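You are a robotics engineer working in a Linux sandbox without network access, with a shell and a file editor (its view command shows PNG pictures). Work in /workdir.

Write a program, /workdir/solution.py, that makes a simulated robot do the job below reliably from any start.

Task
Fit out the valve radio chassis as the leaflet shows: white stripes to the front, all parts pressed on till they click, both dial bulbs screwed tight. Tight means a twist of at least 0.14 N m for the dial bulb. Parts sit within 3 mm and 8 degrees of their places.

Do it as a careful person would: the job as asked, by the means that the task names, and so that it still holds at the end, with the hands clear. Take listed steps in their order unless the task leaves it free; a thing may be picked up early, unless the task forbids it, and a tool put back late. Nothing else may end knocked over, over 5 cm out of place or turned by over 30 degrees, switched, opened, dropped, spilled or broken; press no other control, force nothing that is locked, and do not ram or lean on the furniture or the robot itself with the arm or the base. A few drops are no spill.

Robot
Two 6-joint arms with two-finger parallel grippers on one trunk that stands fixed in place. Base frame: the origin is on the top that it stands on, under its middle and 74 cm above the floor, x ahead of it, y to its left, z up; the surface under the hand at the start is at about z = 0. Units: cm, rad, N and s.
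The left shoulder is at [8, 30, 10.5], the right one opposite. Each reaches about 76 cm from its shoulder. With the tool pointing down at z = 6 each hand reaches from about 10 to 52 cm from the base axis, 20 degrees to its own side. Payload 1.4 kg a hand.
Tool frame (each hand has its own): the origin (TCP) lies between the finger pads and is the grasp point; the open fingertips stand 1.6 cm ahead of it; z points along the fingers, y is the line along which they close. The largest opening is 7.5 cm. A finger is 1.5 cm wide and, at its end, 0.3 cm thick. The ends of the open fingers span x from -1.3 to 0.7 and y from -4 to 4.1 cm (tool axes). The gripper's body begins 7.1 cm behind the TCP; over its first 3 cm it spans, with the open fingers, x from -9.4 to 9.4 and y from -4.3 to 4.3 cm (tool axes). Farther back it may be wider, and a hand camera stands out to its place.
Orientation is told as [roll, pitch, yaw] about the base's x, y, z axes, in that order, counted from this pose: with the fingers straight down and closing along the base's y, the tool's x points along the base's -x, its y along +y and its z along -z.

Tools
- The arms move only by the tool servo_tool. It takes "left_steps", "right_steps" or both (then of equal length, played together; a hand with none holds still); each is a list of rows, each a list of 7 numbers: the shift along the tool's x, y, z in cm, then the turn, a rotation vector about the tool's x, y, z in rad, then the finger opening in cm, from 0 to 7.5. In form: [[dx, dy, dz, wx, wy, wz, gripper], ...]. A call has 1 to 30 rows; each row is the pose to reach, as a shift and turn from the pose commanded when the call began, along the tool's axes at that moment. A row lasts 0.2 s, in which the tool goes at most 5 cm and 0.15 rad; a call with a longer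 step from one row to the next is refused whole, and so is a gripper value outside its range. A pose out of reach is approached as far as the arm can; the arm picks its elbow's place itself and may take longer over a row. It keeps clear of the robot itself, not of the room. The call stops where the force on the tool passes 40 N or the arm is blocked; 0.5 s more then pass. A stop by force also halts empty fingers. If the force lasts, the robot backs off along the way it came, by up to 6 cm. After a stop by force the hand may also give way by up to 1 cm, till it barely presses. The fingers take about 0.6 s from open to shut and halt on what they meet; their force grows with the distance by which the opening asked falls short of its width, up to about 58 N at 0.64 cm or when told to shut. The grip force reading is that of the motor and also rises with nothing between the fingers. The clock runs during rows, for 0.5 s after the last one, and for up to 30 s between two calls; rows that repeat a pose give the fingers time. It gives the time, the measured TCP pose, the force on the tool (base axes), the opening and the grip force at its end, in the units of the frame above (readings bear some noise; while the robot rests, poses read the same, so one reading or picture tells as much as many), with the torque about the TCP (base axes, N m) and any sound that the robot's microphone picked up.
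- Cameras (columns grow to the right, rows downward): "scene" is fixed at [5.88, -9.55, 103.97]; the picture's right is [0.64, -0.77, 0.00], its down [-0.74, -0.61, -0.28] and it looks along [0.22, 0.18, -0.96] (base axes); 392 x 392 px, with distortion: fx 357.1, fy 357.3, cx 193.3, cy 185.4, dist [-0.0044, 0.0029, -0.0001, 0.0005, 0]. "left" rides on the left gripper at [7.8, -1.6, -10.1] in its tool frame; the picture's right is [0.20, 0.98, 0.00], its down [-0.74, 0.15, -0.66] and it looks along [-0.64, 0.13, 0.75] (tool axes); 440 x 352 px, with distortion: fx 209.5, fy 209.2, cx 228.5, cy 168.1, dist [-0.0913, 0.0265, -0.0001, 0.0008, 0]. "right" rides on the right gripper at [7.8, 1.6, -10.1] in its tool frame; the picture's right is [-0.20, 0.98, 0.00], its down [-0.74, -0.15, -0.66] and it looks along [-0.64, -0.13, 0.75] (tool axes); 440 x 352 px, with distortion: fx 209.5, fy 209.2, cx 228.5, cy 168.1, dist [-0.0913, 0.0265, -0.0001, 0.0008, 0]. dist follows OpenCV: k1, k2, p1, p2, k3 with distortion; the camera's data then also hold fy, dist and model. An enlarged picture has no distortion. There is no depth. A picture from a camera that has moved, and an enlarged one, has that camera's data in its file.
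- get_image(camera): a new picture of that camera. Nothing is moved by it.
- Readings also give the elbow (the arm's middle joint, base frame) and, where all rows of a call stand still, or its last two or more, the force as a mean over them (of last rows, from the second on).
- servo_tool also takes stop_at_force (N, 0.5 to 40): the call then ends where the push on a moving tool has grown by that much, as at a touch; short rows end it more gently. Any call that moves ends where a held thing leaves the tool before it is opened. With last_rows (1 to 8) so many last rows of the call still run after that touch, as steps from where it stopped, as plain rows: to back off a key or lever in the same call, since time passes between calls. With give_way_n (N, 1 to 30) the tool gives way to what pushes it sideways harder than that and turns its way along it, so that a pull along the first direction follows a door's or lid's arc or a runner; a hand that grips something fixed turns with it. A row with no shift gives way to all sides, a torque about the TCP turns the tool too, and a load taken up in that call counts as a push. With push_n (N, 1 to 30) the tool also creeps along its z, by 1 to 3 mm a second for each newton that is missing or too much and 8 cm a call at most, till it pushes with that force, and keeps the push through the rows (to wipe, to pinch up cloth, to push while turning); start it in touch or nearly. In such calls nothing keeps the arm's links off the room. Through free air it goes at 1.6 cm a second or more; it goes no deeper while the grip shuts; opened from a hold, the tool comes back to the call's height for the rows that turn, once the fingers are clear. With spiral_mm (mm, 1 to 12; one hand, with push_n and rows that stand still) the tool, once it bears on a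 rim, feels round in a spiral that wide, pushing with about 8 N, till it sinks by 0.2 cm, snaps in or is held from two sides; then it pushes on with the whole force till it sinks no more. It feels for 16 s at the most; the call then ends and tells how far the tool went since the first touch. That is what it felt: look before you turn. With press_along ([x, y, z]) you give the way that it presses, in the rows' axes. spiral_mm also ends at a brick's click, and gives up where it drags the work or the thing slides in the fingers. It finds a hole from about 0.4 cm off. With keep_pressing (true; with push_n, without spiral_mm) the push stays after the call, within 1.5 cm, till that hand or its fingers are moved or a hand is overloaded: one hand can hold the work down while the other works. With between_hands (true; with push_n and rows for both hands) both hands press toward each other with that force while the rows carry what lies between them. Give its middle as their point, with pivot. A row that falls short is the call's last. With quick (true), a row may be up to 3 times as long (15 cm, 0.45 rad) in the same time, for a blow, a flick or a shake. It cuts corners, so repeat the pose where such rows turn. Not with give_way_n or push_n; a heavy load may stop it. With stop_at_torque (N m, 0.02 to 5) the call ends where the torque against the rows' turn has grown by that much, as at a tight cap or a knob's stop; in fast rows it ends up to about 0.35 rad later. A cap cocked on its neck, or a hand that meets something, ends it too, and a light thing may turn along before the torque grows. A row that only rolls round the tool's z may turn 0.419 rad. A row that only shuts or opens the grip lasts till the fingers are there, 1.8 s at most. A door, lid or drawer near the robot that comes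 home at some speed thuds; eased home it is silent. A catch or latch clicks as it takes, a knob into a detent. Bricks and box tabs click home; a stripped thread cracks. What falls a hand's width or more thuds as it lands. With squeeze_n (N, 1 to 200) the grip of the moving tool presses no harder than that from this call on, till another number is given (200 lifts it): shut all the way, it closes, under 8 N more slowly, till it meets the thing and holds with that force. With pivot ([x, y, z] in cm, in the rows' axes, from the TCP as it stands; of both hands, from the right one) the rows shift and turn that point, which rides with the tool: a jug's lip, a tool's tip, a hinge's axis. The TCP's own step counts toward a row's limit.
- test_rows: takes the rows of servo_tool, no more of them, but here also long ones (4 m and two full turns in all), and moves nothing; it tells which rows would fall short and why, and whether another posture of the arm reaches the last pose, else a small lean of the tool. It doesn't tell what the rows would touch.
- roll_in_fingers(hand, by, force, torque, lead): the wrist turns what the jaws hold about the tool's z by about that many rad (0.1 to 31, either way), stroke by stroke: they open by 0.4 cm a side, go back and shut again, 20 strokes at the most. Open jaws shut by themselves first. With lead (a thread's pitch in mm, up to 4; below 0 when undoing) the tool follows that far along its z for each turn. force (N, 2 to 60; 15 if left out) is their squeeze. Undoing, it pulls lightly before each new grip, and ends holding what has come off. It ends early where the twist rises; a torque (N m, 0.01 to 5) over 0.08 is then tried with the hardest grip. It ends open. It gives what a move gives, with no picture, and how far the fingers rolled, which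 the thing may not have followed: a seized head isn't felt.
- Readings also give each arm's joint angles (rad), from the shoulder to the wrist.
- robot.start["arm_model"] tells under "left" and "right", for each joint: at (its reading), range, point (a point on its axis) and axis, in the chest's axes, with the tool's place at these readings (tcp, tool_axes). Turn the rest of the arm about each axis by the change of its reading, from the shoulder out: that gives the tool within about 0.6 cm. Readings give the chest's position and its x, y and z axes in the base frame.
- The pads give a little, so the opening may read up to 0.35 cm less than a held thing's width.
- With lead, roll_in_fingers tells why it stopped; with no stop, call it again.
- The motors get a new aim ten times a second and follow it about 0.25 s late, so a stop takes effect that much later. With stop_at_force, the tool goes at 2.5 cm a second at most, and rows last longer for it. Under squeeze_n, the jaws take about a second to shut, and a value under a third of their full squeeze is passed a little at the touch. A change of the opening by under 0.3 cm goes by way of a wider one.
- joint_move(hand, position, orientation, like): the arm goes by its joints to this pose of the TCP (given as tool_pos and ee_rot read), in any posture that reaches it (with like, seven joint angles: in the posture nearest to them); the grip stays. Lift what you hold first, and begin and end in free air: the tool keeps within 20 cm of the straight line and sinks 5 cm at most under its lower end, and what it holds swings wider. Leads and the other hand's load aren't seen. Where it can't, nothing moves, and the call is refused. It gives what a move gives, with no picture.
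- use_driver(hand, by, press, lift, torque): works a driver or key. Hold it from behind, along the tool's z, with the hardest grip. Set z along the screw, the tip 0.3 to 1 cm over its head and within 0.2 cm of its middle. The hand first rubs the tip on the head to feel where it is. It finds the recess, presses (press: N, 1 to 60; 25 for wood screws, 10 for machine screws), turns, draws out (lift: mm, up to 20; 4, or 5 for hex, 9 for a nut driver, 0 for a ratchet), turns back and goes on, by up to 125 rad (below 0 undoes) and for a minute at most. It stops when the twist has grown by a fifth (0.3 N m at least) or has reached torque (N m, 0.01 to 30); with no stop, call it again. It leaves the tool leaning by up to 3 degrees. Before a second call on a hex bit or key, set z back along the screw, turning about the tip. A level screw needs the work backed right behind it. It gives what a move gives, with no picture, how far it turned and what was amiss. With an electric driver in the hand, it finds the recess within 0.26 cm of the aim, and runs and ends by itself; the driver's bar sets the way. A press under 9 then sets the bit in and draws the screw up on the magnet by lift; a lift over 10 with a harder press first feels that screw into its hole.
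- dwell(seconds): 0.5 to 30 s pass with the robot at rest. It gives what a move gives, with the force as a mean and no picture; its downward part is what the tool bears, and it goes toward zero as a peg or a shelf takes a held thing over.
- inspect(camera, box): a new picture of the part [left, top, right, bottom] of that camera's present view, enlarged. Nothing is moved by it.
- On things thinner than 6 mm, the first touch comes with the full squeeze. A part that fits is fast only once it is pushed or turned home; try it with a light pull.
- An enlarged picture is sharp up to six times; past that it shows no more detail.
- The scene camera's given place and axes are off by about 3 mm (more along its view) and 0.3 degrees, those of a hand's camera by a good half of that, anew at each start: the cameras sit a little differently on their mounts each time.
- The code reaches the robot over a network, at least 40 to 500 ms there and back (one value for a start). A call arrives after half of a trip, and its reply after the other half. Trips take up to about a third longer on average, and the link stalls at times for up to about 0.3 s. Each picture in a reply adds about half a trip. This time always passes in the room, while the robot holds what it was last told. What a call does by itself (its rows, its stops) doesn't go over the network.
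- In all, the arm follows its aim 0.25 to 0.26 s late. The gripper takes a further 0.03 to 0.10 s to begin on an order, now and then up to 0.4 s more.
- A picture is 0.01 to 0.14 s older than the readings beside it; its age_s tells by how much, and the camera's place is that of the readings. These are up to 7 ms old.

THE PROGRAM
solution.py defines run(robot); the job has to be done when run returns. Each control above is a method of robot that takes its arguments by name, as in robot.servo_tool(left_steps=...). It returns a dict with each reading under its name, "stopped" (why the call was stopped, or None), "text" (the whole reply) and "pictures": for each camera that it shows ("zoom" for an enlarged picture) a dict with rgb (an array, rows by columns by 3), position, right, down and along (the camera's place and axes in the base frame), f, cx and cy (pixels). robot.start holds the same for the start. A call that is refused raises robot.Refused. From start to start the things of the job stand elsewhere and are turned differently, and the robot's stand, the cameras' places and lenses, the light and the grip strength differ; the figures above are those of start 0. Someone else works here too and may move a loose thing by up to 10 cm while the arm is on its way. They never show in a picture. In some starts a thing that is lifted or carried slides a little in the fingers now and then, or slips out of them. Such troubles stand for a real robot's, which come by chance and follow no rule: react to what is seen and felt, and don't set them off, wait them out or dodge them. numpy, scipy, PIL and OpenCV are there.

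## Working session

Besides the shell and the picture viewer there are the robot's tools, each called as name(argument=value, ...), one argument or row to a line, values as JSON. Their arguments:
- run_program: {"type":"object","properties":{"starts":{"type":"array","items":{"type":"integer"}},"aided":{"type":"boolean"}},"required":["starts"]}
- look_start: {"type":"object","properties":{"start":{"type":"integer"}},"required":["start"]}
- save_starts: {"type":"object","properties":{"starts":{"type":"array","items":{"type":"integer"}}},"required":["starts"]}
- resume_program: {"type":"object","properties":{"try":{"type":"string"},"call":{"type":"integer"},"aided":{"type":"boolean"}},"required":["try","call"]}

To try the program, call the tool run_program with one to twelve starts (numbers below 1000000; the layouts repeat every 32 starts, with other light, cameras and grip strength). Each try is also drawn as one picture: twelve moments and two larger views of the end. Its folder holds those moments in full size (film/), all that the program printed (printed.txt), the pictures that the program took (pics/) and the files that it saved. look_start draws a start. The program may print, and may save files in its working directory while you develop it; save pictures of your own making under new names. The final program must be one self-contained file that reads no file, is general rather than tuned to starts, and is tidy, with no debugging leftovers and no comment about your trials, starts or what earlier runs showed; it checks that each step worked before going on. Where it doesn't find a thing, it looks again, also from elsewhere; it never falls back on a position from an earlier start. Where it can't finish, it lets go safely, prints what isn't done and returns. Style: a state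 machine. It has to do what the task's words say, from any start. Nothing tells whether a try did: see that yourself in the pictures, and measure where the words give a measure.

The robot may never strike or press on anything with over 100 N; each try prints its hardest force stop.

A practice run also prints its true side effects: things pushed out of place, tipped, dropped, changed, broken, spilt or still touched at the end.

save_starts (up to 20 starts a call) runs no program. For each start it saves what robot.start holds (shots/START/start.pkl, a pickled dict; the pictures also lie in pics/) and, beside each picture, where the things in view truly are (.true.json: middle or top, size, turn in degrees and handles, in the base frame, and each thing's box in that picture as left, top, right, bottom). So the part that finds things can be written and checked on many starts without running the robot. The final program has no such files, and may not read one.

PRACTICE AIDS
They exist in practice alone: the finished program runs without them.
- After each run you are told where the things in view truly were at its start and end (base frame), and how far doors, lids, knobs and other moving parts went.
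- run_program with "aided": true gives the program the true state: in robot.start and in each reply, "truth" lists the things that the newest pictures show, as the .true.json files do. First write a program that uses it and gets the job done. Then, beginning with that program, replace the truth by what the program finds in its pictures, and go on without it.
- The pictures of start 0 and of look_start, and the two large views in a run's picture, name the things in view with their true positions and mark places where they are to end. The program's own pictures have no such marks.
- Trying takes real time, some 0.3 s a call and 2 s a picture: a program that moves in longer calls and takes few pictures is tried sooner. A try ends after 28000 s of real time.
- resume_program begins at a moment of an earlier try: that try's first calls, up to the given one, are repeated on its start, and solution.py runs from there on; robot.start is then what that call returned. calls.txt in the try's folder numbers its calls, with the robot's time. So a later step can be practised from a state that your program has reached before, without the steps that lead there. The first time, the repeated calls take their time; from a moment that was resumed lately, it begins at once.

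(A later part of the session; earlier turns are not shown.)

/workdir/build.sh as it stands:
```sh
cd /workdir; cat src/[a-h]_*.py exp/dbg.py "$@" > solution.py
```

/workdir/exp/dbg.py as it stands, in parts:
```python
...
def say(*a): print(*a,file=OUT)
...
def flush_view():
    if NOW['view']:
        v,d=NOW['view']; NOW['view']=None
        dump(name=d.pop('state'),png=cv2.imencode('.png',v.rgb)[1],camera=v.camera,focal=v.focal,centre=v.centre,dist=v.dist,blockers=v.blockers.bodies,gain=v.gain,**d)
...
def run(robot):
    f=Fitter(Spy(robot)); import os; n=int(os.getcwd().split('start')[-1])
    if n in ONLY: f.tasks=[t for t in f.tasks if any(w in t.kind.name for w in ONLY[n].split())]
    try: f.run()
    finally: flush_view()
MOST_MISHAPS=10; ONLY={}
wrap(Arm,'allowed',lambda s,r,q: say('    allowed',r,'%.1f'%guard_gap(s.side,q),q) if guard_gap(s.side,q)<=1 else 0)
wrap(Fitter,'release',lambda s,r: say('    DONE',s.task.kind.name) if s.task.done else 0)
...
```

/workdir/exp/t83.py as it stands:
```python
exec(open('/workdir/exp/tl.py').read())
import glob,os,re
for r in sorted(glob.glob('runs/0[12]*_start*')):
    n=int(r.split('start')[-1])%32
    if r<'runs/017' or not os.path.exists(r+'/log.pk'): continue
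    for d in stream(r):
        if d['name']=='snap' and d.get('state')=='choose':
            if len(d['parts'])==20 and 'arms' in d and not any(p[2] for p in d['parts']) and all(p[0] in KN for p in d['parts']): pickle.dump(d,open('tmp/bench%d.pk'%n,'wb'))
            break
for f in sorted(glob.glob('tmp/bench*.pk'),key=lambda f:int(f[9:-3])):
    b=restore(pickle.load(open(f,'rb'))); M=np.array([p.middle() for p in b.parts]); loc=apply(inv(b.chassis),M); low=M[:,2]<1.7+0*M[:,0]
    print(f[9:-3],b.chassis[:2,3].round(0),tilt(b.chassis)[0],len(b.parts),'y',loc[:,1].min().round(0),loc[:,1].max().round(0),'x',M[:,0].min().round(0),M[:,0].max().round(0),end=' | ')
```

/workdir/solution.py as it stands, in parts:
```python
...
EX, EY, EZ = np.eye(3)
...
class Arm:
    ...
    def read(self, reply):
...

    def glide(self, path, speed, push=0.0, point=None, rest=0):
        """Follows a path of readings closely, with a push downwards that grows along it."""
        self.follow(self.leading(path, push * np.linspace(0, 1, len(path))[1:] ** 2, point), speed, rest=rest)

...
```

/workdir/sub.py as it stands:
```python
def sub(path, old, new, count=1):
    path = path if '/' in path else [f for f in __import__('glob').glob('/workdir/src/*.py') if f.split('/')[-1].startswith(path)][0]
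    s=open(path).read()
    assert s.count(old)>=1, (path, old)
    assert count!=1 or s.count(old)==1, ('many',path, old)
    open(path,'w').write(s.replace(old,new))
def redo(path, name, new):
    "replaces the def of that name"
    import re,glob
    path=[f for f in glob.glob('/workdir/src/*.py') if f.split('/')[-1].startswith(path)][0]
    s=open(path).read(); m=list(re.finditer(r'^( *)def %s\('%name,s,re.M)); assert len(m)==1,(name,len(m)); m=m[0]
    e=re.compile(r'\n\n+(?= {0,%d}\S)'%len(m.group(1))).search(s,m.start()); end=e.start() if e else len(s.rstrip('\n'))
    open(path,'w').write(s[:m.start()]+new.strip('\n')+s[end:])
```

```bash
cd /workdir; cat src/h_job.py
```

```text
# ---------------------------------------------------------------- the job
class State(Enum):
    (FIND_CHASSIS, CALIBRATE, SURVEY, SEARCH, CHOOSE, INSPECT, PLAN, APPROACH, GRIP, CARRY, SET_DOWN, INSERT, PRESS, RELEASE,
     SCREW, CHECK, RECOVER, PUT_BY, FINISH, DONE) = range(20)


MOST_TRIES, MOST_MISHAPS, AWKWARD = 12, 60, 12
BULB_PINCH, BULB_SQUEEZE, BULB_TIGHT = 1.1, 45, 0.15


class Task:
    """One place on the chassis that has to be filled."""

    def __init__(self, kind, place):
        self.kind, self.place, self.tries, self.part, self.done = kind, place, 0, None, False


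def upward(points):
    return np.c_[points, np.tile(EZ, (len(points), 1))]


class Fitter:
    """The state machine. Each state is the method of its name, and returns the state that comes next."""

    def __init__(self, robot):
        self.robot, self.bench = robot, Bench()
        self.arms = [Arm(robot, side) for side in ("left", "right")]
        self.tasks = [Task(kind, place) for step in STEPS for kind, place in step]
        self.arm, self.views, self.mishaps, self.lost_at = self.arms[0], [], 0, None
        self.task = self.part = self.course = self.grip_number = self.origin = None
        self.hold = self.first_hold = self.held_width = None
        self.goal = self.plank = self.posture = None
        self.setbacks = 0
        self.seated = self.in_the_way = False

    def run(self):
        state = State.FIND_CHASSIS
        while state is not State.DONE:
            try:
                state = getattr(self, state.name.lower())()
            except (Mishap, self.robot.Refused) as mishap:
                print(f"{state.name.lower()}: {mishap}")
                self.mishaps += 1
                state = State.DONE if state is State.FINISH else State.RECOVER if self.mishaps < MOST_MISHAPS + 5 else State.FINISH
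        for task in self.tasks:
            if not task.done:
                print(f"Not done: the {task.kind.name} at {task.place[:2]} on the chassis.")

    # getting about
    def other(self, arm):
        return self.arms[arm is self.arms[0]]

    def room(self, arm, skip=None):
        other = self.other(arm)
        return Room(self.bench.bulk(skip) + other.bulk(other.parking))

    def plan_for(self, part, seat):
        return Plan(part, seat, self.bench, {arm: self.room(arm, part) for arm in self.arms})

    def travel(self, arm, goal, room, load=NO_LOAD):
        """Moves an arm along a clear way; tells whether there was one."""
        way = route(arm, room, goal, arm.width, load)
        if way is not None:
            self.arm = arm
            arm.follow(*way)
            if not arm.aim_known or np.abs(arm.aim - arm.joints).max() > 0.028:
                arm.renew_aim()
        return way is not None

    def park(self, arm):
        other = self.other(arm)
        return arm.parked() or self.travel(arm, arm.parking, Room(self.bench.bulk() + other.bulk(other.joints)))

    def go(self, arm, goal):
        return self.park(self.other(arm)) and self.travel(arm, goal, self.room(arm))

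    def look_out(self, arms, spots, needs, near, skip=None):
        """Takes a camera to where it best shows the spots that need looking at. Tells how well it shows each."""
        offers, solids = [], self.bench.solids(skip)
        for arm in arms:
            ease = arm.novelty * (1 if self.other(arm).parked() else 0.6)
            ease = ease / (1 + 0.1 * np.linalg.norm((arm.lookouts - arm.joints) * JOINT_COSTS, axis=1))
            worth = np.concatenate([arm.sight(q, spots, near) @ needs for q in np.array_split(arm.lookouts, 1 + len(spots) // 80)])
            best = np.argsort(-worth * ease)[:300]
            best = best[arm.clearance(self.room(arm), arm.lookouts[best], 7.5).min(1) > 1.6][:10 + 1500 // len(spots)]
            eyes = (arm.hand(arm.lookouts[best]) @ CAMERA_MOUNT[arm.side])[:, :3, 3]
            for k, eye, seen in zip(best, eyes, arm.sight(arm.lookouts[best], spots, near)):
                seen[seen > 0] *= ~solids.hide(eye, spots[seen > 0, :3] + 0.2 * spots[seen > 0, 3:6])
                offers.append((seen @ needs * ease[k], arm, arm.lookouts[k], seen))
        for _, arm, q, seen in sorted(offers, key=lambda offer: -offer[0])[:6]:
            arm.novelty *= 1 - 0.8 * kinship(arm.lookouts, q, 0.7)
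            if self.go(arm, q):
                return seen
        raise Mishap("no way to a place to look from")

    def come_down(self, q, opening):
        """Lowers the open hand around a thing, and stops if it lands on something."""
        arm = self.arm
        rungs = way_out(arm, self.room(arm), q, opening)[0][::-1]
        arm.follow(rungs[:1], 0.4, opening, rest=1)
        arm.settle(arm.hand(rungs[0]), within=0.15, tries=2)
        halts = sorted({0, *range(max(len(rungs) - 4, 0), len(rungs))})
        for first, last in zip(halts, halts[1:]):
            arm.glide(dense(rungs[first:last + 1], 0.018), 0.22)
            if arm.hand()[2, 3] > arm.hand(rungs[last])[2, 3] + 0.9:
                raise Mishap("the hand met something on its way down")
        arm.settle(arm.hand(q), tries=3)
        if arm.hand()[2, 3] > arm.hand(q)[2, 3] + 0.25:
            raise Mishap("the hand doesn't get all the way down")

    def let_go(self, opening):
        """Opens the hand a little, raises it clear and opens it wide."""
        arm = self.arm
        arm.follow([arm.joints], 0.2)
        arm.grip(opening)
        self.hold = None
        rungs = way_out(arm, self.room(arm), arm.joints, opening)[0]
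        arm.glide(dense(rungs, 0.01), 0.22)
        arm.grip(7.5)
        if not arm.aim_known:
            arm.renew_aim()

    # seeing
    def take_in(self, shape, fit, T, view, blockers, own=np.zeros((6, 6))):
        """Shares out between a thing's pose and the hand's what a picture shows them to be off. Gives the thing's pose."""
        arm = self.arm
        if fit.surprise > 3:
            arm.distrust(min(0.01 * fit.surprise ** 2, 0.5))
        fit = fit_shape(shape, fit.T, [view], arm.uncertainty(T[:3, 3]) + own, (3, 2), blockers, T)
        T = arm.learn(fit, T, own)
        arm.aimed(view)
        return T

    def blockers(self, skip=None, chassis=True):
        if self.hold is not None:
            self.part.T = self.arm.hand() @ self.hold
        return self.bench.solids(skip, chassis)

    def sight_chassis(self, view, reach=40):
        """Learns from the chassis in a picture where the hand truly is; tells whether it was seen."""
        T, blockers = self.bench.chassis, self.blockers(chassis=False)
        fit = search_shape(CHASSIS, [T], view, 3 * self.arm.uncertainty(T[:3, 3]), reach, blockers, T)
        fit.surprise *= np.sqrt(3)
        seen = fit.score > 0.3 and fit.count > 100 and fit.surprise < 30 * fit.score - 5
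        if seen:
            self.take_in(CHASSIS, fit, T, view, blockers)
        return seen

    def follow_chassis(self):
        """Looks whether the chassis has been moved, and with it what is fitted; tells whether it was seen."""
        view, old = self.arm.look(), self.bench.chassis
        if self.sight_chassis(view, 50):
            return True
        guesses = [old @ pose(rot_z(turn), place) for place in grid(-10, 10, -10, 10, 5) for turn in (-0.2, -0.07, 0.07, 0.2)]
        own, blockers = spread((9, 9, 0.01), (0.001, 0.001, 0.3)), self.part.kind.shape.solids.at(self.part.T)
        fit = search_shape(CHASSIS, guesses, view, own + self.arm.uncertainty(old[:3, 3]), 35, blockers, level=DECK, tries=8)
        if fit.score > 0.3 and fit.count > 150:
            self.bench.chassis = self.take_in(CHASSIS, fit, old, view, blockers, own)
            for part in self.bench.parts:
                part.T = self.bench.chassis @ inv(old) @ part.T if part.fitted else part.T
        return self.bench.chassis is not old

    def sight_thing(self, thing, view, own, reach):
        """Finds a part or a plank near where it is thought to be; tells whether it was seen."""
        shape, blockers = thing.kind.shape, self.blockers(thing)
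        prior = 2 * self.arm.uncertainty(thing.T[:3, 3]) + own
        pixels = min(reach * view.focal[0] / np.linalg.norm(thing.T[:3, 3] - view.camera[:3, 3]), 90)
        fit = search_shape(shape, [thing.T], view, prior, pixels, blockers, thing.T, count=300)
        seen = fit.score > 0.22 and fit.count > 40 and fit.surprise < 7
        if seen:
            thing.T = self.take_in(shape, fit, thing.T, view, blockers, own)
        return seen

    def refresh(self, view, point):
        """Corrects the places of the loose things about a point."""
        for thing in self.bench.things(self.part):
            if not thing.fitted and Room(placed(thing.kind.bulk, shifted(thing.T, 30 * EZ))).clearance(np.r_[point + 30 * EZ, 0], 12) < 11:
                prior = spread((0.6, 0.6, 0.02), (0.002, 0.002, 0.01 if thing in self.bench.furniture or thing.upright() else 0.1))
                fit = fit_shape(thing.kind.shape, thing.T, [view], prior, (9, 6, 4, 3, 2), self.blockers(thing), count=200)
                if fit.score > 0.25 and fit.count > 40:
                    thing.T = fit.T

    def sight_load(self, view):
        """Sees how the part sits in the fingers, which may not be as it did."""
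        kind, hand, blockers = self.part.kind, self.arm.hand(), self.blockers(self.part)
        T = hand @ self.first_hold
        about = lever(T[:3, 3] - hand[:3, 3])
        firm = about @ spread((0.15, 0.15, 0.15), (0.015, 0.03, 0.015), hand[:3, :3]) @ about.T + spread(0, (0, 0, 0.04), T[:3, :3])
        fit = fit_shape(kind.shape, hand @ self.hold, [view], firm, (10, 6, 4, 3, 2), blockers, T, 300)
        if fit.score < 0.3 or fit.surprise > 3.5:
            guesses = [hand @ pose(rot_y(turn)) @ self.hold for turn in (0, -0.15, 0.15, -0.3, 0.3, -0.5, 0.5)]
            slid = search_shape(kind.shape, guesses, view, 25 * firm, 60, blockers, T, tries=4, count=300)
            if slid.score > max(fit.score + 0.05, 0.2):
                fit, self.first_hold = slid, inv(hand) @ slid.T
        if fit.score > 0.15:
            self.hold = inv(hand) @ fit.T

    def sight_goal(self):
        """Looks at the held part and at where it is to go."""
        arm, kind = self.arm, self.part.kind
        if not self.holding():
            raise Mishap(f"the {kind.name} has slipped out")
        points = np.vstack([apply(arm.hand() @ self.hold, [(0, 0, -kind.tail), (0, 0, min(kind.top, 4))]), self.target()[:3, 3]])
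        view = arm.look(points, 3.8 if self.seated else 6.5)
        if self.plank:
            seen = self.sight_thing(self.plank, view, spread((0.4, 0.4, 0.02), (0.002, 0.002, 0.015)), 1.5)
        elif self.seated:
            seen = self.sight_chassis(view) or self.follow_chassis()
        else:
            seen = self.target()[2, 3] < DECK or self.sight_chassis(view) or self.sight_chassis(arm.look())
        self.sight_load(arm.aimed(view))
        if kind in BLOCKS and self.setbacks < 2 and pins_side(arm.hand() @ self.hold, view, self.blockers(self.part)) < 0:
            self.hold, self.first_hold, self.origin = (T @ BLOCK_FLIP for T in (self.hold, self.first_hold, self.origin))
            self.setbacks = 2
            raise Mishap(f"the {kind.name} is held the wrong way round")
        return seen

    def shown(self, arm, postures, part):
        """What share of a part its neighbours leave in the camera's sight from each posture."""
        points, solids = apply(part.T, part.kind.shape.spots[:, :3]), self.bench.solids(part)
        points[:, 2] = np.maximum(points[:, 2], part.middle()[2])
        return np.array([1 - solids.hide(eye, points).mean() for eye in (arm.hand(postures) @ CAMERA_MOUNT[arm.side])[:, :3, 3]])

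    def forget_part(self, near):
        """The part is not where it was thought to be."""
        self.bench.parts.remove(self.part)
        self.part, self.hold, self.lost_at = None, None, near
        return State.SEARCH

    # moving what is held
    def holding(self):
        return self.hold is not None and abs(self.arm.width - self.held_width) < 0.8

    def seat(self):
        return self.bench.chassis @ pose(p=self.task.place)

    def base(self):
        return self.plank.T if self.plank else self.bench.chassis if self.seated else np.eye(4)

    def target(self, height=0.0):
        return shifted(self.base() @ self.goal, height * EZ)

    def height(self):
        """How far the held part is above its goal."""
        return (self.arm.hand() @ self.hold)[2, 3] - self.target()[2, 3]

    def lower(self, height, speed=0.1, push=0.0):
        arm = self.arm
        path = arm.solve(blend(arm.hand(), self.target(height) @ inv(self.hold), np.linspace(0, 1, 7)))[0]
        arm.glide(path, speed, push, self.target()[:3, 3], rest=1)

    def align(self, height):
        arm, tip = self.arm, apply(self.target(height), -self.part.kind.tail * EZ)
        self.lower(height)
        arm.settle(self.target(height) @ inv(self.hold), tip, 0.05)
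        if np.linalg.norm(apply(arm.hand() @ self.hold, -self.part.kind.tail * EZ)[:2] - tip[:2]) > 0.5:
            raise Mishap(f"the {self.part.kind.name} can't be brought over its place")

    def stir(self, height, radius):
        """Feels for the holes in a circle while pressing lightly."""
        phase = np.linspace(0, 4 * np.pi, 29)
        swell = np.minimum(np.minimum(phase, phase[::-1]) / 2, 1)
        turns = 0.4 * radius * swell * np.sin(1.5 * phase) * (self.part.kind.turns < AZIMUTHS)
        shifts = radius * swell[:, None] * rot_z(phase)[:, :, 0]
        path = self.arm.solve(self.target(height) @ pose(rot_z(turns), shifts) @ inv(self.hold))[0]
        self.arm.trace(path, 1.5, self.target()[:3, 3])

    def strokes(self, pinch):
        """The ways to turn a bulb, the best first: an arm and its tool's poses along one stroke."""
        turns, offers = np.arange(-2 * np.pi, 2 * np.pi, 0.1), []
        for arm in self.arms:
            for lean in (0, 0.25, -0.25, 0.5, -0.5):
                tools = pose(rot_z(-turns) @ rot_y(lean) @ TOOL_DOWN, pinch) @ pose(p=-1.15 * EZ)
                q, margin = arm.solve(tools)
                gaps = arm.clearance(self.room(arm, self.part), q, 2.6)
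                free = (margin > 0.04) & (gaps.min(-1) > 0.3) & (gaps[:, -1] > 1.1) & (gaps[:, TIP_BALLS:].min(-1) > 0.7)
                for run in np.split(np.arange(len(turns)), np.flatnonzero(np.diff(free)) + 1):
                    if free[run[0]] and len(run) > 5:
                        stroke = run[max(len(run) - 30, 0) // 2:][:30]
                        worth = np.log(len(stroke)) + 0.25 * (arm is self.arm) - 2.5 * abs(lean) - 0.3 * arm.shyness(q[stroke[0]])
                        offers.append((worth, arm, tools[stroke]))
        return [offer[1:] for offer in sorted(offers, key=lambda offer: -offer[0])]

    # the states
    def find_chassis(self):
        for arm in self.arms:
            self.park(arm)
        fit = seek_chassis(View(self.robot.get_image(camera="scene")["pictures"]["scene"]))
        spots = upward(grid(15, 40, -30, 55, 4, DECK))
< truncated lines 292-313 >
... doesn't see the chassis")
        return State.SURVEY

    def survey(self):
        bench = self.bench
        spots = upward(bench.cells(3))
        needs = np.ones(len(spots))
        for _ in range(13):
            needs *= 1 - 0.85 * self.look_out(self.arms, spots, needs, 32)
            self.views.append((self.arm, self.arm.look()))
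            self.sight_chassis(self.views[-1][1])
            self.views[-1][1].maps = None
        for arm in self.arms:
            arm.gain[:] = white_balance([view for owner, view in self.views if owner is arm], bench)
        views, self.views = [view for _, view in self.views], []
        for kind in FURNITURE:
            bench.furniture.append(Thing(kind, seek_furniture(kind, views, bench)))
        seek_parts(views, bench)
        bench.surveyed = True
        return State.SEARCH

    def search(self):
        bench = self.bench
        spots = upward(bench.cells(3))
        needs = np.ones(len(spots))
        if self.lost_at is not None:
            needs = 0.01 + np.exp(-(np.linalg.norm(spots[:, :2] - self.lost_at[:2], axis=1) / 11) ** 2)
        for _ in range(12):
            if not any(map(bench.missing, KIT)):
                break
            needs *= 1 - 0.8 * self.look_out(self.arms, spots, needs, 24)
            view = self.arm.look()
            self.sight_chassis(view)
            seek_parts([view], bench, anywhere=True)
        else:
            bench.mistakes = []
        self.lost_at = None
        return State.CHOOSE

    def choose(self):
        uncovered = [task.place[:2] for task in self.tasks if not task.done and task.kind is not CAN]
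        for task in self.tasks:
            if not task.done and task.tries < MOST_TRIES and not (task.kind is CAN and task.place[:2] in uncovered):
                break
        else:
            return State.FINISH
        if self.mishaps >= MOST_MISHAPS:
            return State.FINISH
        if task is not self.task:
            for arm in self.arms:
                arm.novelty[:], arm.troubles = 1, []
        self.task, self.part, self.in_the_way = task, task.part, False
        task.tries += 1
        if task.part:
            return State.SCREW
        loose = [part for part in self.bench.parts if part.kind is task.kind and not part.fitted]
        if not loose:
            task.tries += 3
            return State.SEARCH
        self.part = min(loose, key=lambda part: np.linalg.norm(part.middle() - self.seat()[:3, 3]))
        return State.INSPECT

    def inspect(self):
        part, kind = self.part, self.part.kind
        spots = upward(part.ends() + kind.radius * EZ)
        if kind.stripe is not None and part.upright():
            turned = part.T @ TURNS[::2]
            spots = np.c_[apply(turned, kind.stripe[1, :3])[:, 0], turned[:, :3, :3] @ kind.stripe[1, 3:]]
        needs, part.stripe_seen = np.ones(len(spots)), False
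        for _ in range(6):
            if part.misses >= 2:
                self.bench.mistakes.append((kind, part.middle()))
                return self.forget_part(part.middle())
            needs *= 1 - 0.9 * np.minimum(2 * self.look_out(self.arms, spots, needs, 20, part), 1)
            arm, blockers = self.arm, self.blockers(part)
            wide = arm.look()
            self.sight_chassis(wide)
            view = arm.look(part.ends(), kind.radius + 2.5)
            fit = locate(part, view, self.bench, arm.uncertainty(part.T[:3, 3]))
            if fit.score < 0.2:
                part.misses += 1
                continue
            part.T = levelled(kind, fit.T)
            if kind in BLOCKS:
                side = pins_side(part.T, view, blockers)
                part.T = part.T @ BLOCK_FLIP if side < 0 else part.T
                if not side and not (part.upright() and part.T[2, 3] > BOARD_TOP - 0.5):
                    part.misses += 0.5
                    continue
            turn = stripe_turn(part, view, blockers) if kind.stripe is not None and part.upright() else None
            if turn is not None:
                part.T, part.stripe_seen = part.T @ pose(rot_z(turn)), True
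            if self.sight_thing(part, view, resting(part.T, 1.0), 0.3):
                self.refresh(arm.aimed(wide), part.middle())
                if kind.stripe is None or part.stripe_seen or not part.upright():
                    break
        return State.PLAN

    def plan(self):
        part, seat, parts = self.part, None if self.in_the_way else self.seat(), self.bench.parts
        self.course = self.plan_for(part, seat)
        if self.course.cost > AWKWARD and not self.in_the_way:
            gaps = {other: np.linalg.norm(other.middle() - [part.middle(), seat[:3, 3]], axis=1).min() for other in parts}
            near = [other for other in sorted(parts, key=gaps.get) if other is not part and not other.fitted and gaps[other] < 14]
            for other in near[:3]:
                parts.remove(other)
                eased = self.plan_for(part, seat).cost < self.course.cost - 4
                parts.append(other)
                if eased and self.plan_for(other, None).cost < AWKWARD:
                    self.part, self.in_the_way = other, True
                    return State.INSPECT
        return State.APPROACH

    def approach(self):
        part, grips = self.part, self.course.grips
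        for arm, number in self.course.picks():
            q = arm.solve(part.T @ grips.tools[number])[0]
            rungs, room = way_out(arm, self.room(arm), q, grips.openings[number])
            rungs = ladder(arm, q, np.zeros(3))[len(rungs) - 1:][:5]
            shown = self.shown(arm, rungs, part)
            goals = (arm.solve(T @ grips.tools[number])[0] for T, _, _ in self.course.goals(arm, number)[:3])
            if room > -0.15 and shown.max() > 0.4 and arm.allowed(q) and any(map(arm.allowed, goals)):
                if self.go(arm, rungs[np.argmax(shown - 0.08 * np.arange(len(rungs)))]):
                    break
            arm.troubles.append(q)
        else:
            self.task.tries += 0.5
            if self.course.cost < np.inf and self.task.tries < MOST_TRIES:
                return State.PLAN
            raise Mishap(f"no way to take hold of the {part.kind.name}")
        self.grip_number, self.posture = number, q
        view = arm.look(part.ends(), part.kind.radius + 2.0)
        if not self.sight_thing(part, view, resting(part.T, 0.2), 2.0) or arm.solve(part.T @ grips.tools[number])[1] < -0.01:
            arm.troubles.append(q)
            return State.CHOOSE
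        return State.GRIP

    def grip(self):
        arm, part, grips, number = self.arm, self.part, self.course.grips, self.grip_number
        self.come_down(arm.solve(part.T @ grips.tools[number])[0], grips.openings[number])
        low, lift = arm.hand(), part.kind.lift + 0.2
        arm.grip(0.0)
        self.origin, self.held_width = part.T, arm.width
        part.misses = part.misses + 1 if arm.width < 0.3 else 0
        if abs(arm.width + 0.12 - grips.widths[number]) > (0.45 if number < len(grips.exact) else 1.5):
            raise Mishap(f"the fingers don't have the {part.kind.name} as they should")
        arm.glide(arm.solve(shifted(low, np.outer(np.linspace(0, lift, 6), EZ)))[0], 0.15, rest=1)
        if arm.hand()[2, 3] - low[2, 3] < 0.5 * lift:
            raise Mishap(f"the {part.kind.name} doesn't come up")
        hold = inv(low) @ part.T
        self.hold = self.first_hold = shifted(hold, -apply(hold, grips.pinches[number])[1] * EY)
        self.setbacks, arm.snapped = 0, False
        return State.CARRY

    def carry(self):
        arm, kind = self.arm, self.part.kind
        room, load = self.room(arm, self.part), moved_balls(self.hold, kind.balls)
        goals = self.course.goals(arm, self.grip_number) if self.setbacks < 2 and self.task.tries < MOST_TRIES else []
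        for T, self.seated, self.plank in goals + [(self.origin, False, self.bench.plank_under(kind, self.origin))]:
            self.goal = inv(self.base()) @ T
            heights = (kind.rise if self.seated else kind.tail) + np.array([1.2, 0.8, 0.4])
            q, margins = arm.solve(shifted(T, np.outer(np.r_[heights, 0], EZ)) @ inv(self.hold))
            above, self.posture = q[np.argmax(margins > min(0.01, margins[2] - 1e-6))], q[-1]
            if margins[2:].min() > -0.005 and arm.allowed(q[-1]) and self.travel(arm, above, room, load):
                return State.INSERT if self.seated or self.plank else State.SET_DOWN
            arm.troubles.append(self.posture)
        raise Mishap(f"no way to carry the {kind.name}")

    def set_down(self):
        if not self.plank:
            if not self.sight_goal() and self.setbacks < 2:
                raise Mishap(f"the place for the {self.part.kind.name} doesn't show")
            self.align(0.5)
        for depth in (0.3, 0.7, 1.1, 1.5, 1.9):
            self.lower(-depth, 0.06)
            if self.height() > 0.3 - depth:
                break
        return State.RELEASE

    def insert(self):
        arm, kind = self.arm, self.part.kind
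        rise, entry = (kind.rise, kind.entry) if self.seated else (kind.tail, kind.tail)
        if not self.sight_goal():
            raise Mishap(f"the place for the {kind.name} doesn't show")
        if rise > entry + 1:
            self.align(rise + 0.3)
            self.sight_goal()
            self.align(rise + 0.3)
        for radius in (0.18, 0.35, 0.5):
            self.align(entry + 0.25)
            self.sight_goal()
            self.align(entry + 0.25)
            self.lower(entry - 0.65, 0.04, 1.5)
            caught = entry - (0.16 if kind is BULB else 0.3)
            if self.height() > caught or kind is BULB:
                self.stir(entry - 0.65, radius)
            if self.height() < caught or arm.snapped:
                return State.PRESS if self.seated and kind is not BULB else State.RELEASE if self.seated else State.SET_DOWN
        raise Mishap(f"the {kind.name} doesn't go in")

    def press(self):
        arm = self.arm
        for push in np.arange(4, self.part.kind.push + 1, 4):
            if not arm.snapped:
                q = arm.solve(self.target(max(self.height() - 0.4, -0.2)) @ inv(self.hold))[0]
                arm.follow([q + arm.give(q, self.target()[:3, 3], push)], 0.2, rest=2)
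        return State.RELEASE

    def release(self):
        part = self.part
        part.T = self.target(max(self.height(), 0) if self.seated and not self.arm.snapped else 0)
        if self.seated and part.kind is BULB:
            self.task.part, part.fitted = part, True
        elif self.seated and self.arm.snapped and self.height() < 0.4:
            self.task.done = part.fitted = True
        self.let_go(self.held_width + FINGER_PLAY)
        return State.CHECK if self.seated and part.kind is not BULB else State.CHOOSE

    def screw(self):
        seat = self.seat()
        for arm, tools in self.strokes(seat[:3, 3] + BULB_PINCH * EZ)[:8]:
            self.posture, end = arm.solve(tools[[0, -1]])[0]
            if arm.allowed(self.posture) and arm.allowed(end) and self.go(arm, way_out(arm, self.room(arm), self.posture, 2.6)[0][-1]):
                break
        else:
            raise Mishap("no room to turn the dial bulb")
        view = arm.look(self.part.ends(), 4.5)
        self.sight_chassis(view)
        if not self.sits(view, 0.7):
            self.task.part, self.part.fitted = None, False
            return State.CHOOSE
        self.come_down(arm.solve(tools[0])[0], 2.6)
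        twists, tight = [0.05], False
        for _ in range(int(260 / len(tools)) + 4):
            arm.grip(0.0, BULB_SQUEEZE)
            if not 1.1 < arm.width < 1.52:
                raise Mishap("the fingers don't have the dial bulb as they should")
            stroke = tools[:12] if tight else tools
            arm.glide(arm.solve(stroke)[0], 0.95, 2.0, seat[:3, 3], rest=1)
            was_tight, tight = tight, arm.twist > np.median(twists) + BULB_TIGHT
            if was_tight and tight:
                self.task.done, self.part.T = True, shifted(seat, -0.2 * EZ)
                self.let_go(2.6)
                return State.CHOOSE
            twists += [arm.twist] * (not tight)
            arm.grip(2.6)
            arm.glide(arm.solve(stroke[::-1])[0], 1.0)
            arm.settle(tools[0], within=0.1, tries=2)
        raise Mishap("the dial bulb doesn't get tight")

    def sits(self, view, within):
        """Whether a picture shows the part on its seat, no higher than so much."""
        part, seat = self.part, self.seat()
        fit = fit_shape(part.kind.shape, part.T, [view], spread((0.05, 0.05, 0.3), 0.03), (8, 5, 3, 2), self.blockers(part), count=300)
        return fit.score > 0.15 and fit.T[2, 3] - seat[2, 3] < within

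    def check(self):
        if not self.task.done:
            view = self.arm.look(self.part.ends(), 4.5)
            self.sight_chassis(view)
            self.task.done = self.part.fitted = bool(self.arm.snapped and self.sits(view, 0.3))
        if not self.task.done:
            self.arm.troubles.append(self.posture)
        return State.CHOOSE

    def recover(self):
        arm = self.arm
        if not self.bench.surveyed:
            self.bench.furniture = []
            return State.FIND_CHASSIS
        if self.posture is not None:
            arm.troubles.append(self.posture)
        arm.play([arm.aim] * 2)
        if self.holding():
            self.setbacks += 1
            if self.seated and arm.snapped:
                return State.RELEASE
            if self.setbacks > 4:
                return State.PUT_BY
            arm.follow(ladder(arm, arm.joints, np.zeros(3))[:3], 0.2)
            return State.CARRY
        dropped = self.hold is not None
        if arm.opening < 7.4:
            self.let_go(max(arm.width + 0.6, min(self.held_width or 0, 4)))
        elif not arm.aim_known:
            arm.follow(ladder(arm, arm.joints, np.zeros(3))[:4], 0.2)
            arm.renew_aim()
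        if dropped:
            self.bench.dropped.add(self.part.kind)
            return self.forget_part(arm.hand()[:3, 3])
        return State.CHOOSE

    def put_by(self):
        """Lowers a part that can't be carried anywhere onto what is under it."""
        arm = self.arm
        for _ in range(40):
            lower = shifted(arm.hand(), -0.8 * EZ)
            arm.glide(arm.solve(blend(arm.hand(), lower, np.linspace(0, 1, 3)))[0], 0.1, rest=1)
            if arm.hand()[2, 3] > lower[2, 3] + 0.5:
                break
        self.part.T = arm.hand() @ self.hold
        self.let_go(self.held_width + FINGER_PLAY)
        return State.CHOOSE

    def finish(self):
        if self.holding():
            self.put_by()
        elif self.arm.opening < 7.4:
            self.let_go(max(self.arm.width + 0.6, 2.6))
        for arm in sorted(self.arms, key=lambda arm: arm is not self.arm):
            self.park(arm)
        return State.DONE


def run(robot):
    Fitter(robot).run()
```

```bash
cd /workdir; cat > tmp/e100.py <<'EOF'
from sub import *
sub('d', "def glide(self, path, speed, push=0.0, point=None, rest=0):", "def glide(self, path, speed, push=0.0, point=0 * EZ, rest=0):")
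EOF
PYTHONPATH=. python tmp/e100.py
python - <<'EOF'
import re
s=open('/workdir/exp/dbg.py').read()
s=s.replace("""    try: f.run()
    finally: flush_view()""","""    try: f.run()
    except Exception:
        import traceback; say('CRASH',traceback.format_exc()); print('CRASH')
    finally: flush_view()""")
open('/workdir/exp/dbg.py','w').write(s)
EOF
cat > exp/x.py <<'EOF'
MOST_MISHAPS=14
ONLY={19:'knob plug bulb'}
EOF
grep -n "Kind(" src/c_models.py | cut -c1-110; sh build.sh exp/x.py; python lint.py solution.py | tail -5; python exp/t83.py | tail -20; grep -h missing runs/023_start*/out.txt
```

```text
180:    kind = Kind(name, s, colour or VALVE_BASE, 6.0 if colour else 1.0, profile, 1.5, [height], [0, 0.5], 1
196:    return Kind(name, s, colour, 3.0, [(1.1, 0), (1.55, 4.6)], 1.5, [3.2], [0, 0.5], 1, [(x, 0, 4.62, 0, 0
208:    kind = Kind(name, s, colour, 3.7, [(0.4, 0), (1.5, 6.8)], 1.5, [4.2, 5.4], [0, 0.5])
219:    kind = Kind(name, s, WHITE, 7.2, [(2.2, 7.2)], 0, [6.3], [0, 0.5])
229:    kind = Kind(name, s, colour, 1.2, [(radius, 1.9)], 0, [1.0], [0.9, 1.15])
243:    kind = Kind(name, s, colour, 1.2, [(0.46, 0), (0.75, 2.3)], 0.9, [1.3], [0.8, 1.0, 1.2])
260:    kind = Kind(name, s, colour, 0.95, [(1.8, 1.9)], 1.5, [0.8, 1.0], [0.95, 1.15, 1.35, 1.55], 2)
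undefined set()
unknown attrs set()
unused ['__add__', '__getattr__', 'approach', 'calibrate', 'carry', 'check', 'choose', 'find_chassis', 'finish', 'insert', 'plan', 'press', 'recover', 'release', 'screw', 'set_down', 'survey']
long lines [684, 917, 1764, 1783, 2471, 2476, 2483, 2484, 2491, 2500, 2519, 2520, 2524, 2525, 2532, 2541, 2550]
0 [30. 11.] 0.0 20 y -34.0 29.0 x 11.0 63.0 | 1 [30. 22.] -4.0 20 y -30.0 31.0 x 4.0 56.0 | 2 [29. 42.] -0.0 20 y -29.0 30.0 x 7.0 56.0 | 3 [28. 12.] -2.0 20 y -29.0 31.0 x 8.0 57.0 | 4 [24.  7.] 0.0 20 y -29.0 29.0 x 1.0 50.0 | 5 [30. 11.] -0.0 20 y -31.0 29.0 x 8.0 61.0 | 6 [25. 32.] -0.0 20 y -30.0 30.0 x 2.0 57.0 | 7 [29. 12.] 0.0 20 y -34.0 29.0 x 12.0 54.0 | 8 [29. 17.] 4.0 20 y -35.0 31.0 x 19.0 64.0 | 9 [30. 12.] -0.0 20 y -35.0 30.0 x 6.0 60.0 | 10 [31. 33.] -2.0 20 y -30.0 30.0 x 10.0 59.0 | 12 [29. 17.] 0.0 20 y -29.0 29.0 x 7.0 57.0 | 13 [30. 12.] -1.0 20 y -29.0 30.0 x 9.0 65.0 | 14 [27. 42.] -0.0 10 y -24.0 31.0 x 8.0 46.0 | 15 [23. 18.] 1.0 20 y -29.0 31.0 x 4.0 57.0 | 16 [25. 14.] -1.0 20 y -29.0 30.0 x 13.0 60.0 | 17 [25. 21.] 2.0 20 y -34.0 30.0 x 17.0 56.0 | 18 [24. 36.] -1.0 20 y -29.0 30.0 x 4.0 53.0 | 19 [30. 12.] -2.0 20 y -33.0 29.0 x 8.0 58.0 | 20 [29. 21.] -0.0 20 y -30.0 30.0 x 12.0 60.0 | 21 [31. 13.] -2.0 20 y -37.0 29.0 x 15.0 60.0 | 22 [25. 11.] 0.0 20 y -34.0 29.0 x 10.0 58.0 | 23 [28. 12.] -0.0 20 y -35.0 30.0 x 11.0 50.0 | 24 [29. 13.] -1.0 20 y -36.0 29.0 x 22.0 51.0 | 26 [30. 32.] 0.0 20 y -30.0 29.0 x 7.0 48.0 | 27 [28. 13.] 2.0 20 y -37.0 29.0 x 22.0 58.0 | 28 [25. 12.] -0.0 20 y -34.0 29.0 x 8.0 56.0 | 29 [30. 12.] 0.0 20 y -28.0 29.0 x 7.0 56.0 | 30 [29. 14.] -0.0 20 y -32.0 30.0 x 12.0 58.0 | 31 [30. 22.] 2.0 20 y -29.0 31.0 x 7.0 62.0 |     missing []
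    missing []
    missing []
    missing []
    missing []
    missing []
    missing []
    missing []
    missing []
    missing []
    missing []
    missing []
```

run_program(
  starts=[19],
  aided=true,
)

```text
start 19: the program ran to its end; ended at 758 s after 381 calls; force stops 0; side effects: none; picture: runs/024_start19/film.png
truly, at the start (base frame, cm): valve radio chassis middle [30.6, 12.5, 4.4], turned -91.0 degrees; red valve middle [28.4, 41.0, 5.8], turned -70.0 degrees; red valve middle [28.4, 34.0, 5.8], turned -115.0 degrees; gold valve middle [34.8, 41.0, 5.8], turned -105.0 degrees; clear glass valve middle [34.8, 34.0, 6.2], turned -60.0 degrees; black valve middle [41.2, 41.0, 6.0], turned -120.0 degrees; green coil middle [8.5, -4.1, 3.1], turned -15.0 degrees; yellow coil middle [56.8, -12.9, 3.1], turned 156.0 degrees; purple coil middle [50.1, -2.5, 3.1], turned 3.0 degrees; screening can middle [47.6, 41.0, 5.6], turned -90.0 degrees; screening can middle [22.0, 41.0, 5.6], turned -90.0 degrees; screening can middle [22.0, 34.0, 5.6], turned -90.0 degrees; blue capacitor middle [49.1, 7.0, 1.5], turned -76.0 degrees; blue capacitor middle [47.8, 18.3, 1.5], turned -166.0 degrees; dial bulb middle [28.4, -17.0, 2.7], turned -90.0 degrees; brown fluted knob middle [22.0, -10.0, 3.0], turned -90.0 degrees
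truly, at the end (base frame, cm): valve radio chassis middle [30.6, 12.5, 4.4], turned -91.0 degrees; red valve middle [28.4, 41.0, 5.8], turned -70.0 degrees; red valve middle [28.4, 34.0, 5.8], turned -115.0 degrees; gold valve middle [34.8, 41.0, 5.8], turned -105.0 degrees; clear glass valve middle [34.8, 34.0, 6.2], turned -60.0 degrees; black valve middle [41.2, 41.0, 6.0], turned -120.0 degrees; green coil middle [8.5, -4.1, 3.1], turned -15.0 degrees; yellow coil middle [56.8, -12.9, 3.1], turned 156.0 degrees; purple coil middle [50.1, -2.5, 3.1], turned 3.0 degrees; screening can middle [47.6, 41.0, 5.6], turned -90.0 degrees; screening can middle [22.0, 41.0, 5.6], turned -90.0 degrees; screening can middle [22.0, 34.0, 5.6], turned -90.0 degrees; blue capacitor middle [49.1, 7.0, 1.5], turned -76.0 degrees; blue capacitor middle [47.8, 18.3, 1.5], turned -166.0 degrees; dial bulb middle [23.5, 22.3, 6.5], turned -29.0 degrees; dial bulb middle [23.1, 3.1, 6.5], turned -44.0 degrees
screw: the arm fell short
screw: stopped in row 15 (right hand): the held thing left the tool; the commanded pose is now the measured one
```

```bash
cd /workdir; python exp/sum.py 024; cat exp/sum.py; sed -n 268,300p src/c_models.py | cut -c1-170; grep -n "fell short\|held thing" -B14 -A12 runs/024_start19/out.txt | cut -c1-220 | head -90
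```

```text
19: t752 cpu76 done 5/5 59~ 43 36
    ok  dial bulb @133 90s: iagn~~ w
    ok  dial bulb @349 200s: iagn~ w{arm fell short}R w{stopped in row 15 right hand: held}R w
"""sum.py RUN [starts]: one line per task"""
import sys,glob,re
runs=sorted(glob.glob('/workdir/runs/%s_start*'%sys.argv[1]),key=lambda r:int(r.split('start')[-1]))
want=[a for a in sys.argv[2:] if a.isdigit()]; allt='all' in sys.argv
AB=dict(INSPECT='i',PLAN='',APPROACH='a',GRIP='g',CARRY='',SET_DOWN='d',INSERT='n',PRESS='p',RELEASE='',SCREW='w',CHECK='',RECOVER='R',SEARCH='S',PUT_BY='B',CHOOSE=' ',FINISH='F')
for r in runs:
    n=r.split('start')[-1]
    if want and n not in want: continue
    out=[];cur=None;t=0
    for l in open(r+'/out.txt'):
        m=re.match(r'([A-Z_]+) (.*?) ?t(\d+) call (\d+) view (\d+) cpu (\d+)',l)
        if m:
            st,name,t=m.group(1),m.group(2),int(m.group(3)); cpu=m.group(6)
            if st not in('CHOOSE','FINISH','CHECK') and name and (cur is None or cur['name']!=name or cur['done']): cur=dict(name=name,t=t,s='',done=0,call=m.group(4)); out.append(cur)
            if cur and not cur['done']: cur['s']+=AB.get(st,''); cur['e']=t
        elif cur is None: 
            if 'missing' in l and '[]' not in l: print('  ',l.strip())
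        elif l.startswith('    DONE'): cur['done']=1
        elif '##' in l: cur['s']+='{%s}'%re.sub(r"Mishap|[()\"']|the |stopped in row \d+ \w+ hand: |; .*|"+cur['name'],'',l.strip()[3:])[:34]
        elif l.startswith('    stir'): cur['s']+='~'
        elif 'FAILED' in l: cur['s']+='X'
        elif 'no route' in l: cur['s']+='r'
        elif 'allowed False' in l: cur['s']+='!'
        elif 'thing' in l and 'False' in l: cur['s']+='?'
        elif 'follow chassis' in l: cur['s']+='C'
        elif l.startswith('    missing') and '[]' not in l: cur['s']+='M'
    plain=lambda c:c['done'] and re.fullmatch(r'iagn~?p|iagn~ w',c['s'].strip())
    print('%s: t%d cpu%s done %d/%d'%(n,t,cpu,sum(c['done'] for c in out),len(out)),' '.join('%s%s'%(c['e']-c['t'],'~'*c['s'].count('~')) for c in out if plain(c)))
    for c in out:
        if not plain(c): print('    %s %s @%d %ds: %s'%('ok ' if c['done'] else 'BAD',c['name'],c['t'],c['e']-c['t'],re.sub(r'r{4,}','r+',c['s'].strip())[:260]))


def block_pins():
    s = Shape()
    add_pins(s, [(0, 0.95), (0, -0.95)], 0.19, 1.5)
    s.bodies.append(box_planes((-0.8, -1.6, 0), (0.8, 1.6, 1.94)))
    return s.done()


STRAIGHT_GLASS = ((1.44, 2.15), (1.70, 3.2), (1.70, 7.55), (1.14, 8.62), (0.37, 9.0))
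RED_VALVE = valve("red valve", (165, 45, 38), STRAIGHT_GLASS, 6.8)
GOLD_VALVE = valve("gold valve", (175, 130, 55), STRAIGHT_GLASS, 6.8)
BLACK_VALVE = valve("black valve", (52, 49, 46), ((1.41, 2.15), (1.45, 3.2), (2.1, 6.65), (2.06, 7.7), (1.43, 8.97), (0.43, 9.4)), 7.4)
CLEAR_VALVE = valve("clear valve", None, ((1.4, 2.15), (1.5, 3.25), (2.05, 6.0), (1.95, 6.8), (1.36, 8.26), (1.34, 9.15), (0.5, 9.9)), 6.6)
GREEN_COIL, YELLOW_COIL = coil("green coil", (65, 140, 65)), coil("yellow coil", (225, 180, 45))
PURPLE_COIL, CAPACITOR = coil("purple coil", (125, 68, 145)), capacitor("capacitor", (65, 95, 160))
BROWN_KNOB, BLACK_KNOB = knob("brown knob", (72, 46, 36), 1.28), knob("black knob", (50, 48, 45), 1.88)
ORANGE_BLOCK, CREAM_BLOCK = block("orange block", ORANGE), block("cream block", (240, 230, 190))
BLOCKS, BLOCK_PINS = (ORANGE_BLOCK, CREAM_BLOCK), block_pins()
LOOKALIKES = (RED_VALVE, GOLD_VALVE, GREEN_COIL, YELLOW_COIL, PURPLE_COIL) + BLOCKS
CAN, BULB = can("screening can"), bulb("dial bulb", (218, 202, 160))

# The leaflet's steps: each part's kind and where its origin goes on the chassis. Low parts come before tall neighbours.
STEPS = [[(BULB, (FRONT_ROW, 9.6, 6.0)), (BULB, (FRONT_ROW, -9.6, 6.0)),
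          (BROWN_KNOB, (FRONT_ROW, 4.9, 4.8)), (BROWN_KNOB, (FRONT_ROW, -4.9, 4.8)), (BLACK_KNOB, (FRONT_ROW, 0, 4.8)),
          (ORANGE_BLOCK, (FRONT_ROW, 14.0, SOCKET_TOP)), (CREAM_BLOCK, (FRONT_ROW, -14.0, SOCKET_TOP))],
         [(CAPACITOR, (BACK_ROW, 1.0, SOCKET_TOP)), (CAPACITOR, (BACK_ROW, 7.2, SOCKET_TOP)),
          (PURPLE_COIL, (MIDDLE_ROW, -8.4, SOCKET_TOP)), (YELLOW_COIL, (MIDDLE_ROW, 2.8, SOCKET_TOP)),
          (GREEN_COIL, (MIDDLE_ROW, 14.0, SOCKET_TOP)),
          (BLACK_VALVE, (BACK_ROW, -5.6, SOCKET_TOP)), (CLEAR_VALVE, (BACK_ROW, 13.5, SOCKET_TOP))],
         [(CAN, (MIDDLE_ROW, -8.4, DECK)), (CAN, (MIDDLE_ROW, 2.8, DECK)), (CAN, (MIDDLE_ROW, 14.0, DECK)),
          (GOLD_VALVE, (MIDDLE_ROW, -14.0, SOCKET_TOP)), (RED_VALVE, (MIDDLE_ROW, -2.8, SOCKET_TOP)),
          (RED_VALVE, (MIDDLE_ROW, 8.4, SOCKET_TOP))]]
179-    twist 0.06 z 8.01
180-    grip (2.6,) 2.57
181-    grip (0.0, 45) 1.38
182-    twist 0.03 z 8.07
183-    grip (2.6,) 2.57
184-    grip (0.0, 45) 1.35
185-    twist 0.03 z 8.11
186-    grip (2.6,) 2.63
187-    grip (0.0, 45) 1.36
188-    twist 0.02 z 8.10
189-    grip (2.6,) 2.54
190-    grip (0.0, 45) 1.35
191-    twist 0.37 z 8.15
192-      ! 512.5 ["right hand out of reach, approached as far as the arm can: row 1 (row 1: the arm can't take that pose from this posture; short by 0.0 cm and 0.052 rad)"]
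193:   ## Mishap('the arm fell short')
194-RECOVER dial bulb t512 call 219 view 32 cpu 60
195-    grip (3.25,) 3.24
196-    grip (7.5,) 7.46
197-CHOOSE dial bulb t521 call 225 view 32 cpu 60
198-SCREW dial bulb t521 call 225 view 32 cpu 60
199-      learn 0.67 n350 s0.6 [-0.03 -0.01 -0.   -0.04 -0.01 -0.03]
200-      sits 0.26 n125 s0.3 [ 0.01 -0.   -0.09 -0.14  0.09 -0.02]
201-    sits True
202-    down [-0.01 -0.09 -0.36 -0.36  0.24  0.03] [-1.5 -3.  -1.8]
203-    grip (0.0, 45) 1.33
204:      ! 541.8 ['stopped in row 15 (right hand): the held thing left the tool; the commanded pose is now the measured one']
205:   ## Mishap('stopped in row 15 (right hand): the held thing left the tool; the commanded pose is now the measured one')
206-RECOVER dial bulb t542 call 238 view 33 cpu 62
207-    grip (1.39,) 1.41
208-    grip (7.5,) 7.49
209-CHOOSE dial bulb t549 call 244 view 33 cpu 62
210-SCREW dial bulb t549 call 244 view 33 cpu 62
211-      learn 0.63 n356 s1.6 [ 0.13 -0.18 -0.01 -0.19 -0.1  -0.14]
212-      sits 0.68 n120 s1.7 [-0.03  0.01 -0.46  0.06  0.54  0.02]
213-    sits True
214-    down [ 0.14  0.04 -0.07  0.    0.1   0.27] [ 0.3 -0.3  1. ]
215-    grip (0.0, 45) 1.34
216-    twist 0.23 z 8.24
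217-    grip (2.6,) 2.53
```

```bash
cd /workdir; cat exp/t78.py; python exp/t78.py 024 19 right 210 222 | cut -c1-220;  python exp/t78.py 024 19 right 234 240 | cut -c1-220; sed -n 217,240p runs/024_start19/out.txt
```

```text
exec(open('/workdir/exp/tl.py').read())
L=load(sys.argv[1],int(sys.argv[2])); s=sys.argv[3]
for d in L:
    if d['name']=='call' and int(sys.argv[4])<=d['call']<=int(sys.argv[5]):
        r=d['r']; print(d['call'],d['what'],d['state'],len(d['kw'].get(s+'_steps',[])),'t',r['clock'],joints_from_reading(s,r[s+'_joint angles']).round(3),r[s+'_tool_pos'],r[s+'_force'],r[s+'_gripper_width'],r[s+'_gripper_force'],(r['stopped'] or '')[:60])
210 servo_tool screw 1 t 488.5 [ 1.215  0.415  1.463  1.222 -0.026 -1.349] [22.83, 4.11, 8.8] [-0.1, 1.6, 0.0] 2.63 0.0 
211 servo_tool screw 3 t 490.1 [ 1.215  0.415  1.463  1.222 -0.026 -1.349] [22.81, 4.12, 8.8] [1.0, 2.6, -0.1] 1.36 40.6 
212 servo_tool screw 25 t 495.7 [ 0.986  0.401  1.496  1.213 -0.028  1.326] [22.57, 3.6, 8.71] [0.9, 2.3, 2.2] 1.35 40.9 
213 servo_tool screw 3 t 497.1 [ 0.986  0.401  1.496  1.213 -0.028  1.326] [22.56, 3.6, 8.71] [0.9, 0.5, 0.8] 2.54 0.0 
214 servo_tool screw 23 t 502.2 [ 1.216  0.419  1.463  1.225 -0.023 -1.349] [22.8, 4.08, 8.69] [0.8, 2.0, 0.1] 2.54 0.1 
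215 servo_tool screw 1 t 503.0 [ 1.215  0.419  1.463  1.225 -0.028 -1.351] [22.79, 4.08, 8.68] [0.7, 1.4, -0.6] 2.54 0.1 
216 servo_tool screw 1 t 503.8 [ 1.216  0.419  1.461  1.225 -0.026 -1.351] [22.75, 4.09, 8.68] [0.7, 0.1, -1.0] 2.54 0.0 
217 servo_tool screw 3 t 505.6 [ 1.216  0.415  1.461  1.223 -0.026 -1.351] [22.75, 4.18, 8.81] [0.2, -0.9, 0.2] 1.35 43.1 
218 servo_tool screw 25 t 511.1 [ 0.983  0.401  1.492  1.206 -0.019  1.281] [22.88, 3.44, 8.76] [1.9, 2.2, 4.3] 1.34 42.9 
219 servo_tool screw 3 t 512.5 [ 0.984  0.401  1.491  1.206 -0.018  1.271] [22.85, 3.46, 8.76] [0.7, 0.4, 0.0] 2.65 0.0 
220 servo_tool recover 2 t 513.6 [ 0.984  0.401  1.491  1.206 -0.018  1.271] [22.85, 3.46, 8.76] [0.2, 0.1, 0.0] 2.65 0.0 
221 servo_tool recover 5 t 515.1 [ 0.984  0.401  1.497  1.201 -0.019  1.232] [22.71, 3.28, 8.62] [0.0, 0.3, 0.0] 2.65 0.0 
222 servo_tool recover 3 t 516.3 [ 0.986  0.401  1.497  1.194 -0.018  1.23 ] [22.8, 3.43, 8.62] [0.3, -0.2, -0.4] 3.24 0.0 
234 servo_tool screw 1 t 535.1 [ 1.216  0.316  1.604  1.183 -0.028 -1.934] [22.5, 4.2, 8.84] [-0.3, -0.4, 0.9] 2.57 0.1 
235 servo_tool screw 1 t 536.0 [ 1.215  0.319  1.604  1.183 -0.03  -1.932] [22.59, 4.12, 8.73] [-1.4, -3.4, -1.2] 2.57 0.0 
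236 servo_tool screw 1 t 536.8 [ 1.215  0.325  1.602  1.183 -0.03  -1.93 ] [22.57, 4.16, 8.54] [-1.5, -3.0, -1.8] 2.57 0.1 
237 servo_tool screw 3 t 538.4 [ 1.216  0.328  1.595  1.187 -0.03  -1.93 ] [22.54, 4.26, 8.58] [-0.3, -1.3, -0.5] 1.33 37.3 
238 servo_tool screw 25 t 541.8 [ 1.147  0.541  1.271  1.229 -0.058 -0.471] [23.14, 5.45, 8.69] [0.9, 2.1, 0.8] 0.01 0.1 stopped in row 15 (right hand): the held thing left the tool
239 servo_tool recover 2 t 542.8 [ 1.148  0.543  1.271  1.23  -0.058 -0.471] [23.1, 5.44, 8.68] [0.1, 1.4, -0.9] 0.01 0.0 
240 servo_tool recover 1 t 543.6 [ 1.15   0.541  1.274  1.229 -0.058 -0.471] [23.01, 5.39, 8.61] [1.4, 2.0, 0.3] 0.01 0.1 
    grip (2.6,) 2.53
    grip (0.0, 45) 1.34
    twist 0.46 z 8.25
    grip (2.6,) 2.64
    grip (7.5,) 7.46
    DONE dial bulb
CHOOSE dial bulb t595 call 268 view 34 cpu 63
INSPECT brown knob t595 call 268 view 34 cpu 63
      learn 0.55 n304 s0.5 [ 0.02 -0.   -0.03 -0.05  0.03 -0.02]
      search best 0.50 n300 s0.5 view 36
      search sight_thing 0.50 n300 s0.2 view 36
      learn 0.50 n472 s0.2 [-0.02 -0.02  0.03 -0.06  0.08  0.9 ]
    thing brown knob True [21.7  -9.96  2.15] [-0.37  0.34]
PLAN brown knob t599 call 271 view 36 cpu 65
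    plan brown knob cost 0.56 direct 440 320
APPROACH brown knob t599 call 271 view 36 cpu 65
      search sight_thing 0.41 n300 s1.3 view 37
      learn 0.41 n485 s1.4 [ 0.25 -0.07 -0.12  0.07  0.23 -0.7 ]
    thing brown knob True [ 21.92 -10.02   2.06] [-1.08  0.57]
    pick left 27 of 1200 z [-0.01  0.   -1.  ]
GRIP brown knob t604 call 273 view 37 cpu 66
    down [ 0.04  0.05 -0.16  0.19  0.12  0.06] [-0.2  1.3 -0.3]
    grip (0.0,) 2.47
    lifted F [ 0.3  0.4 -1.7]
```

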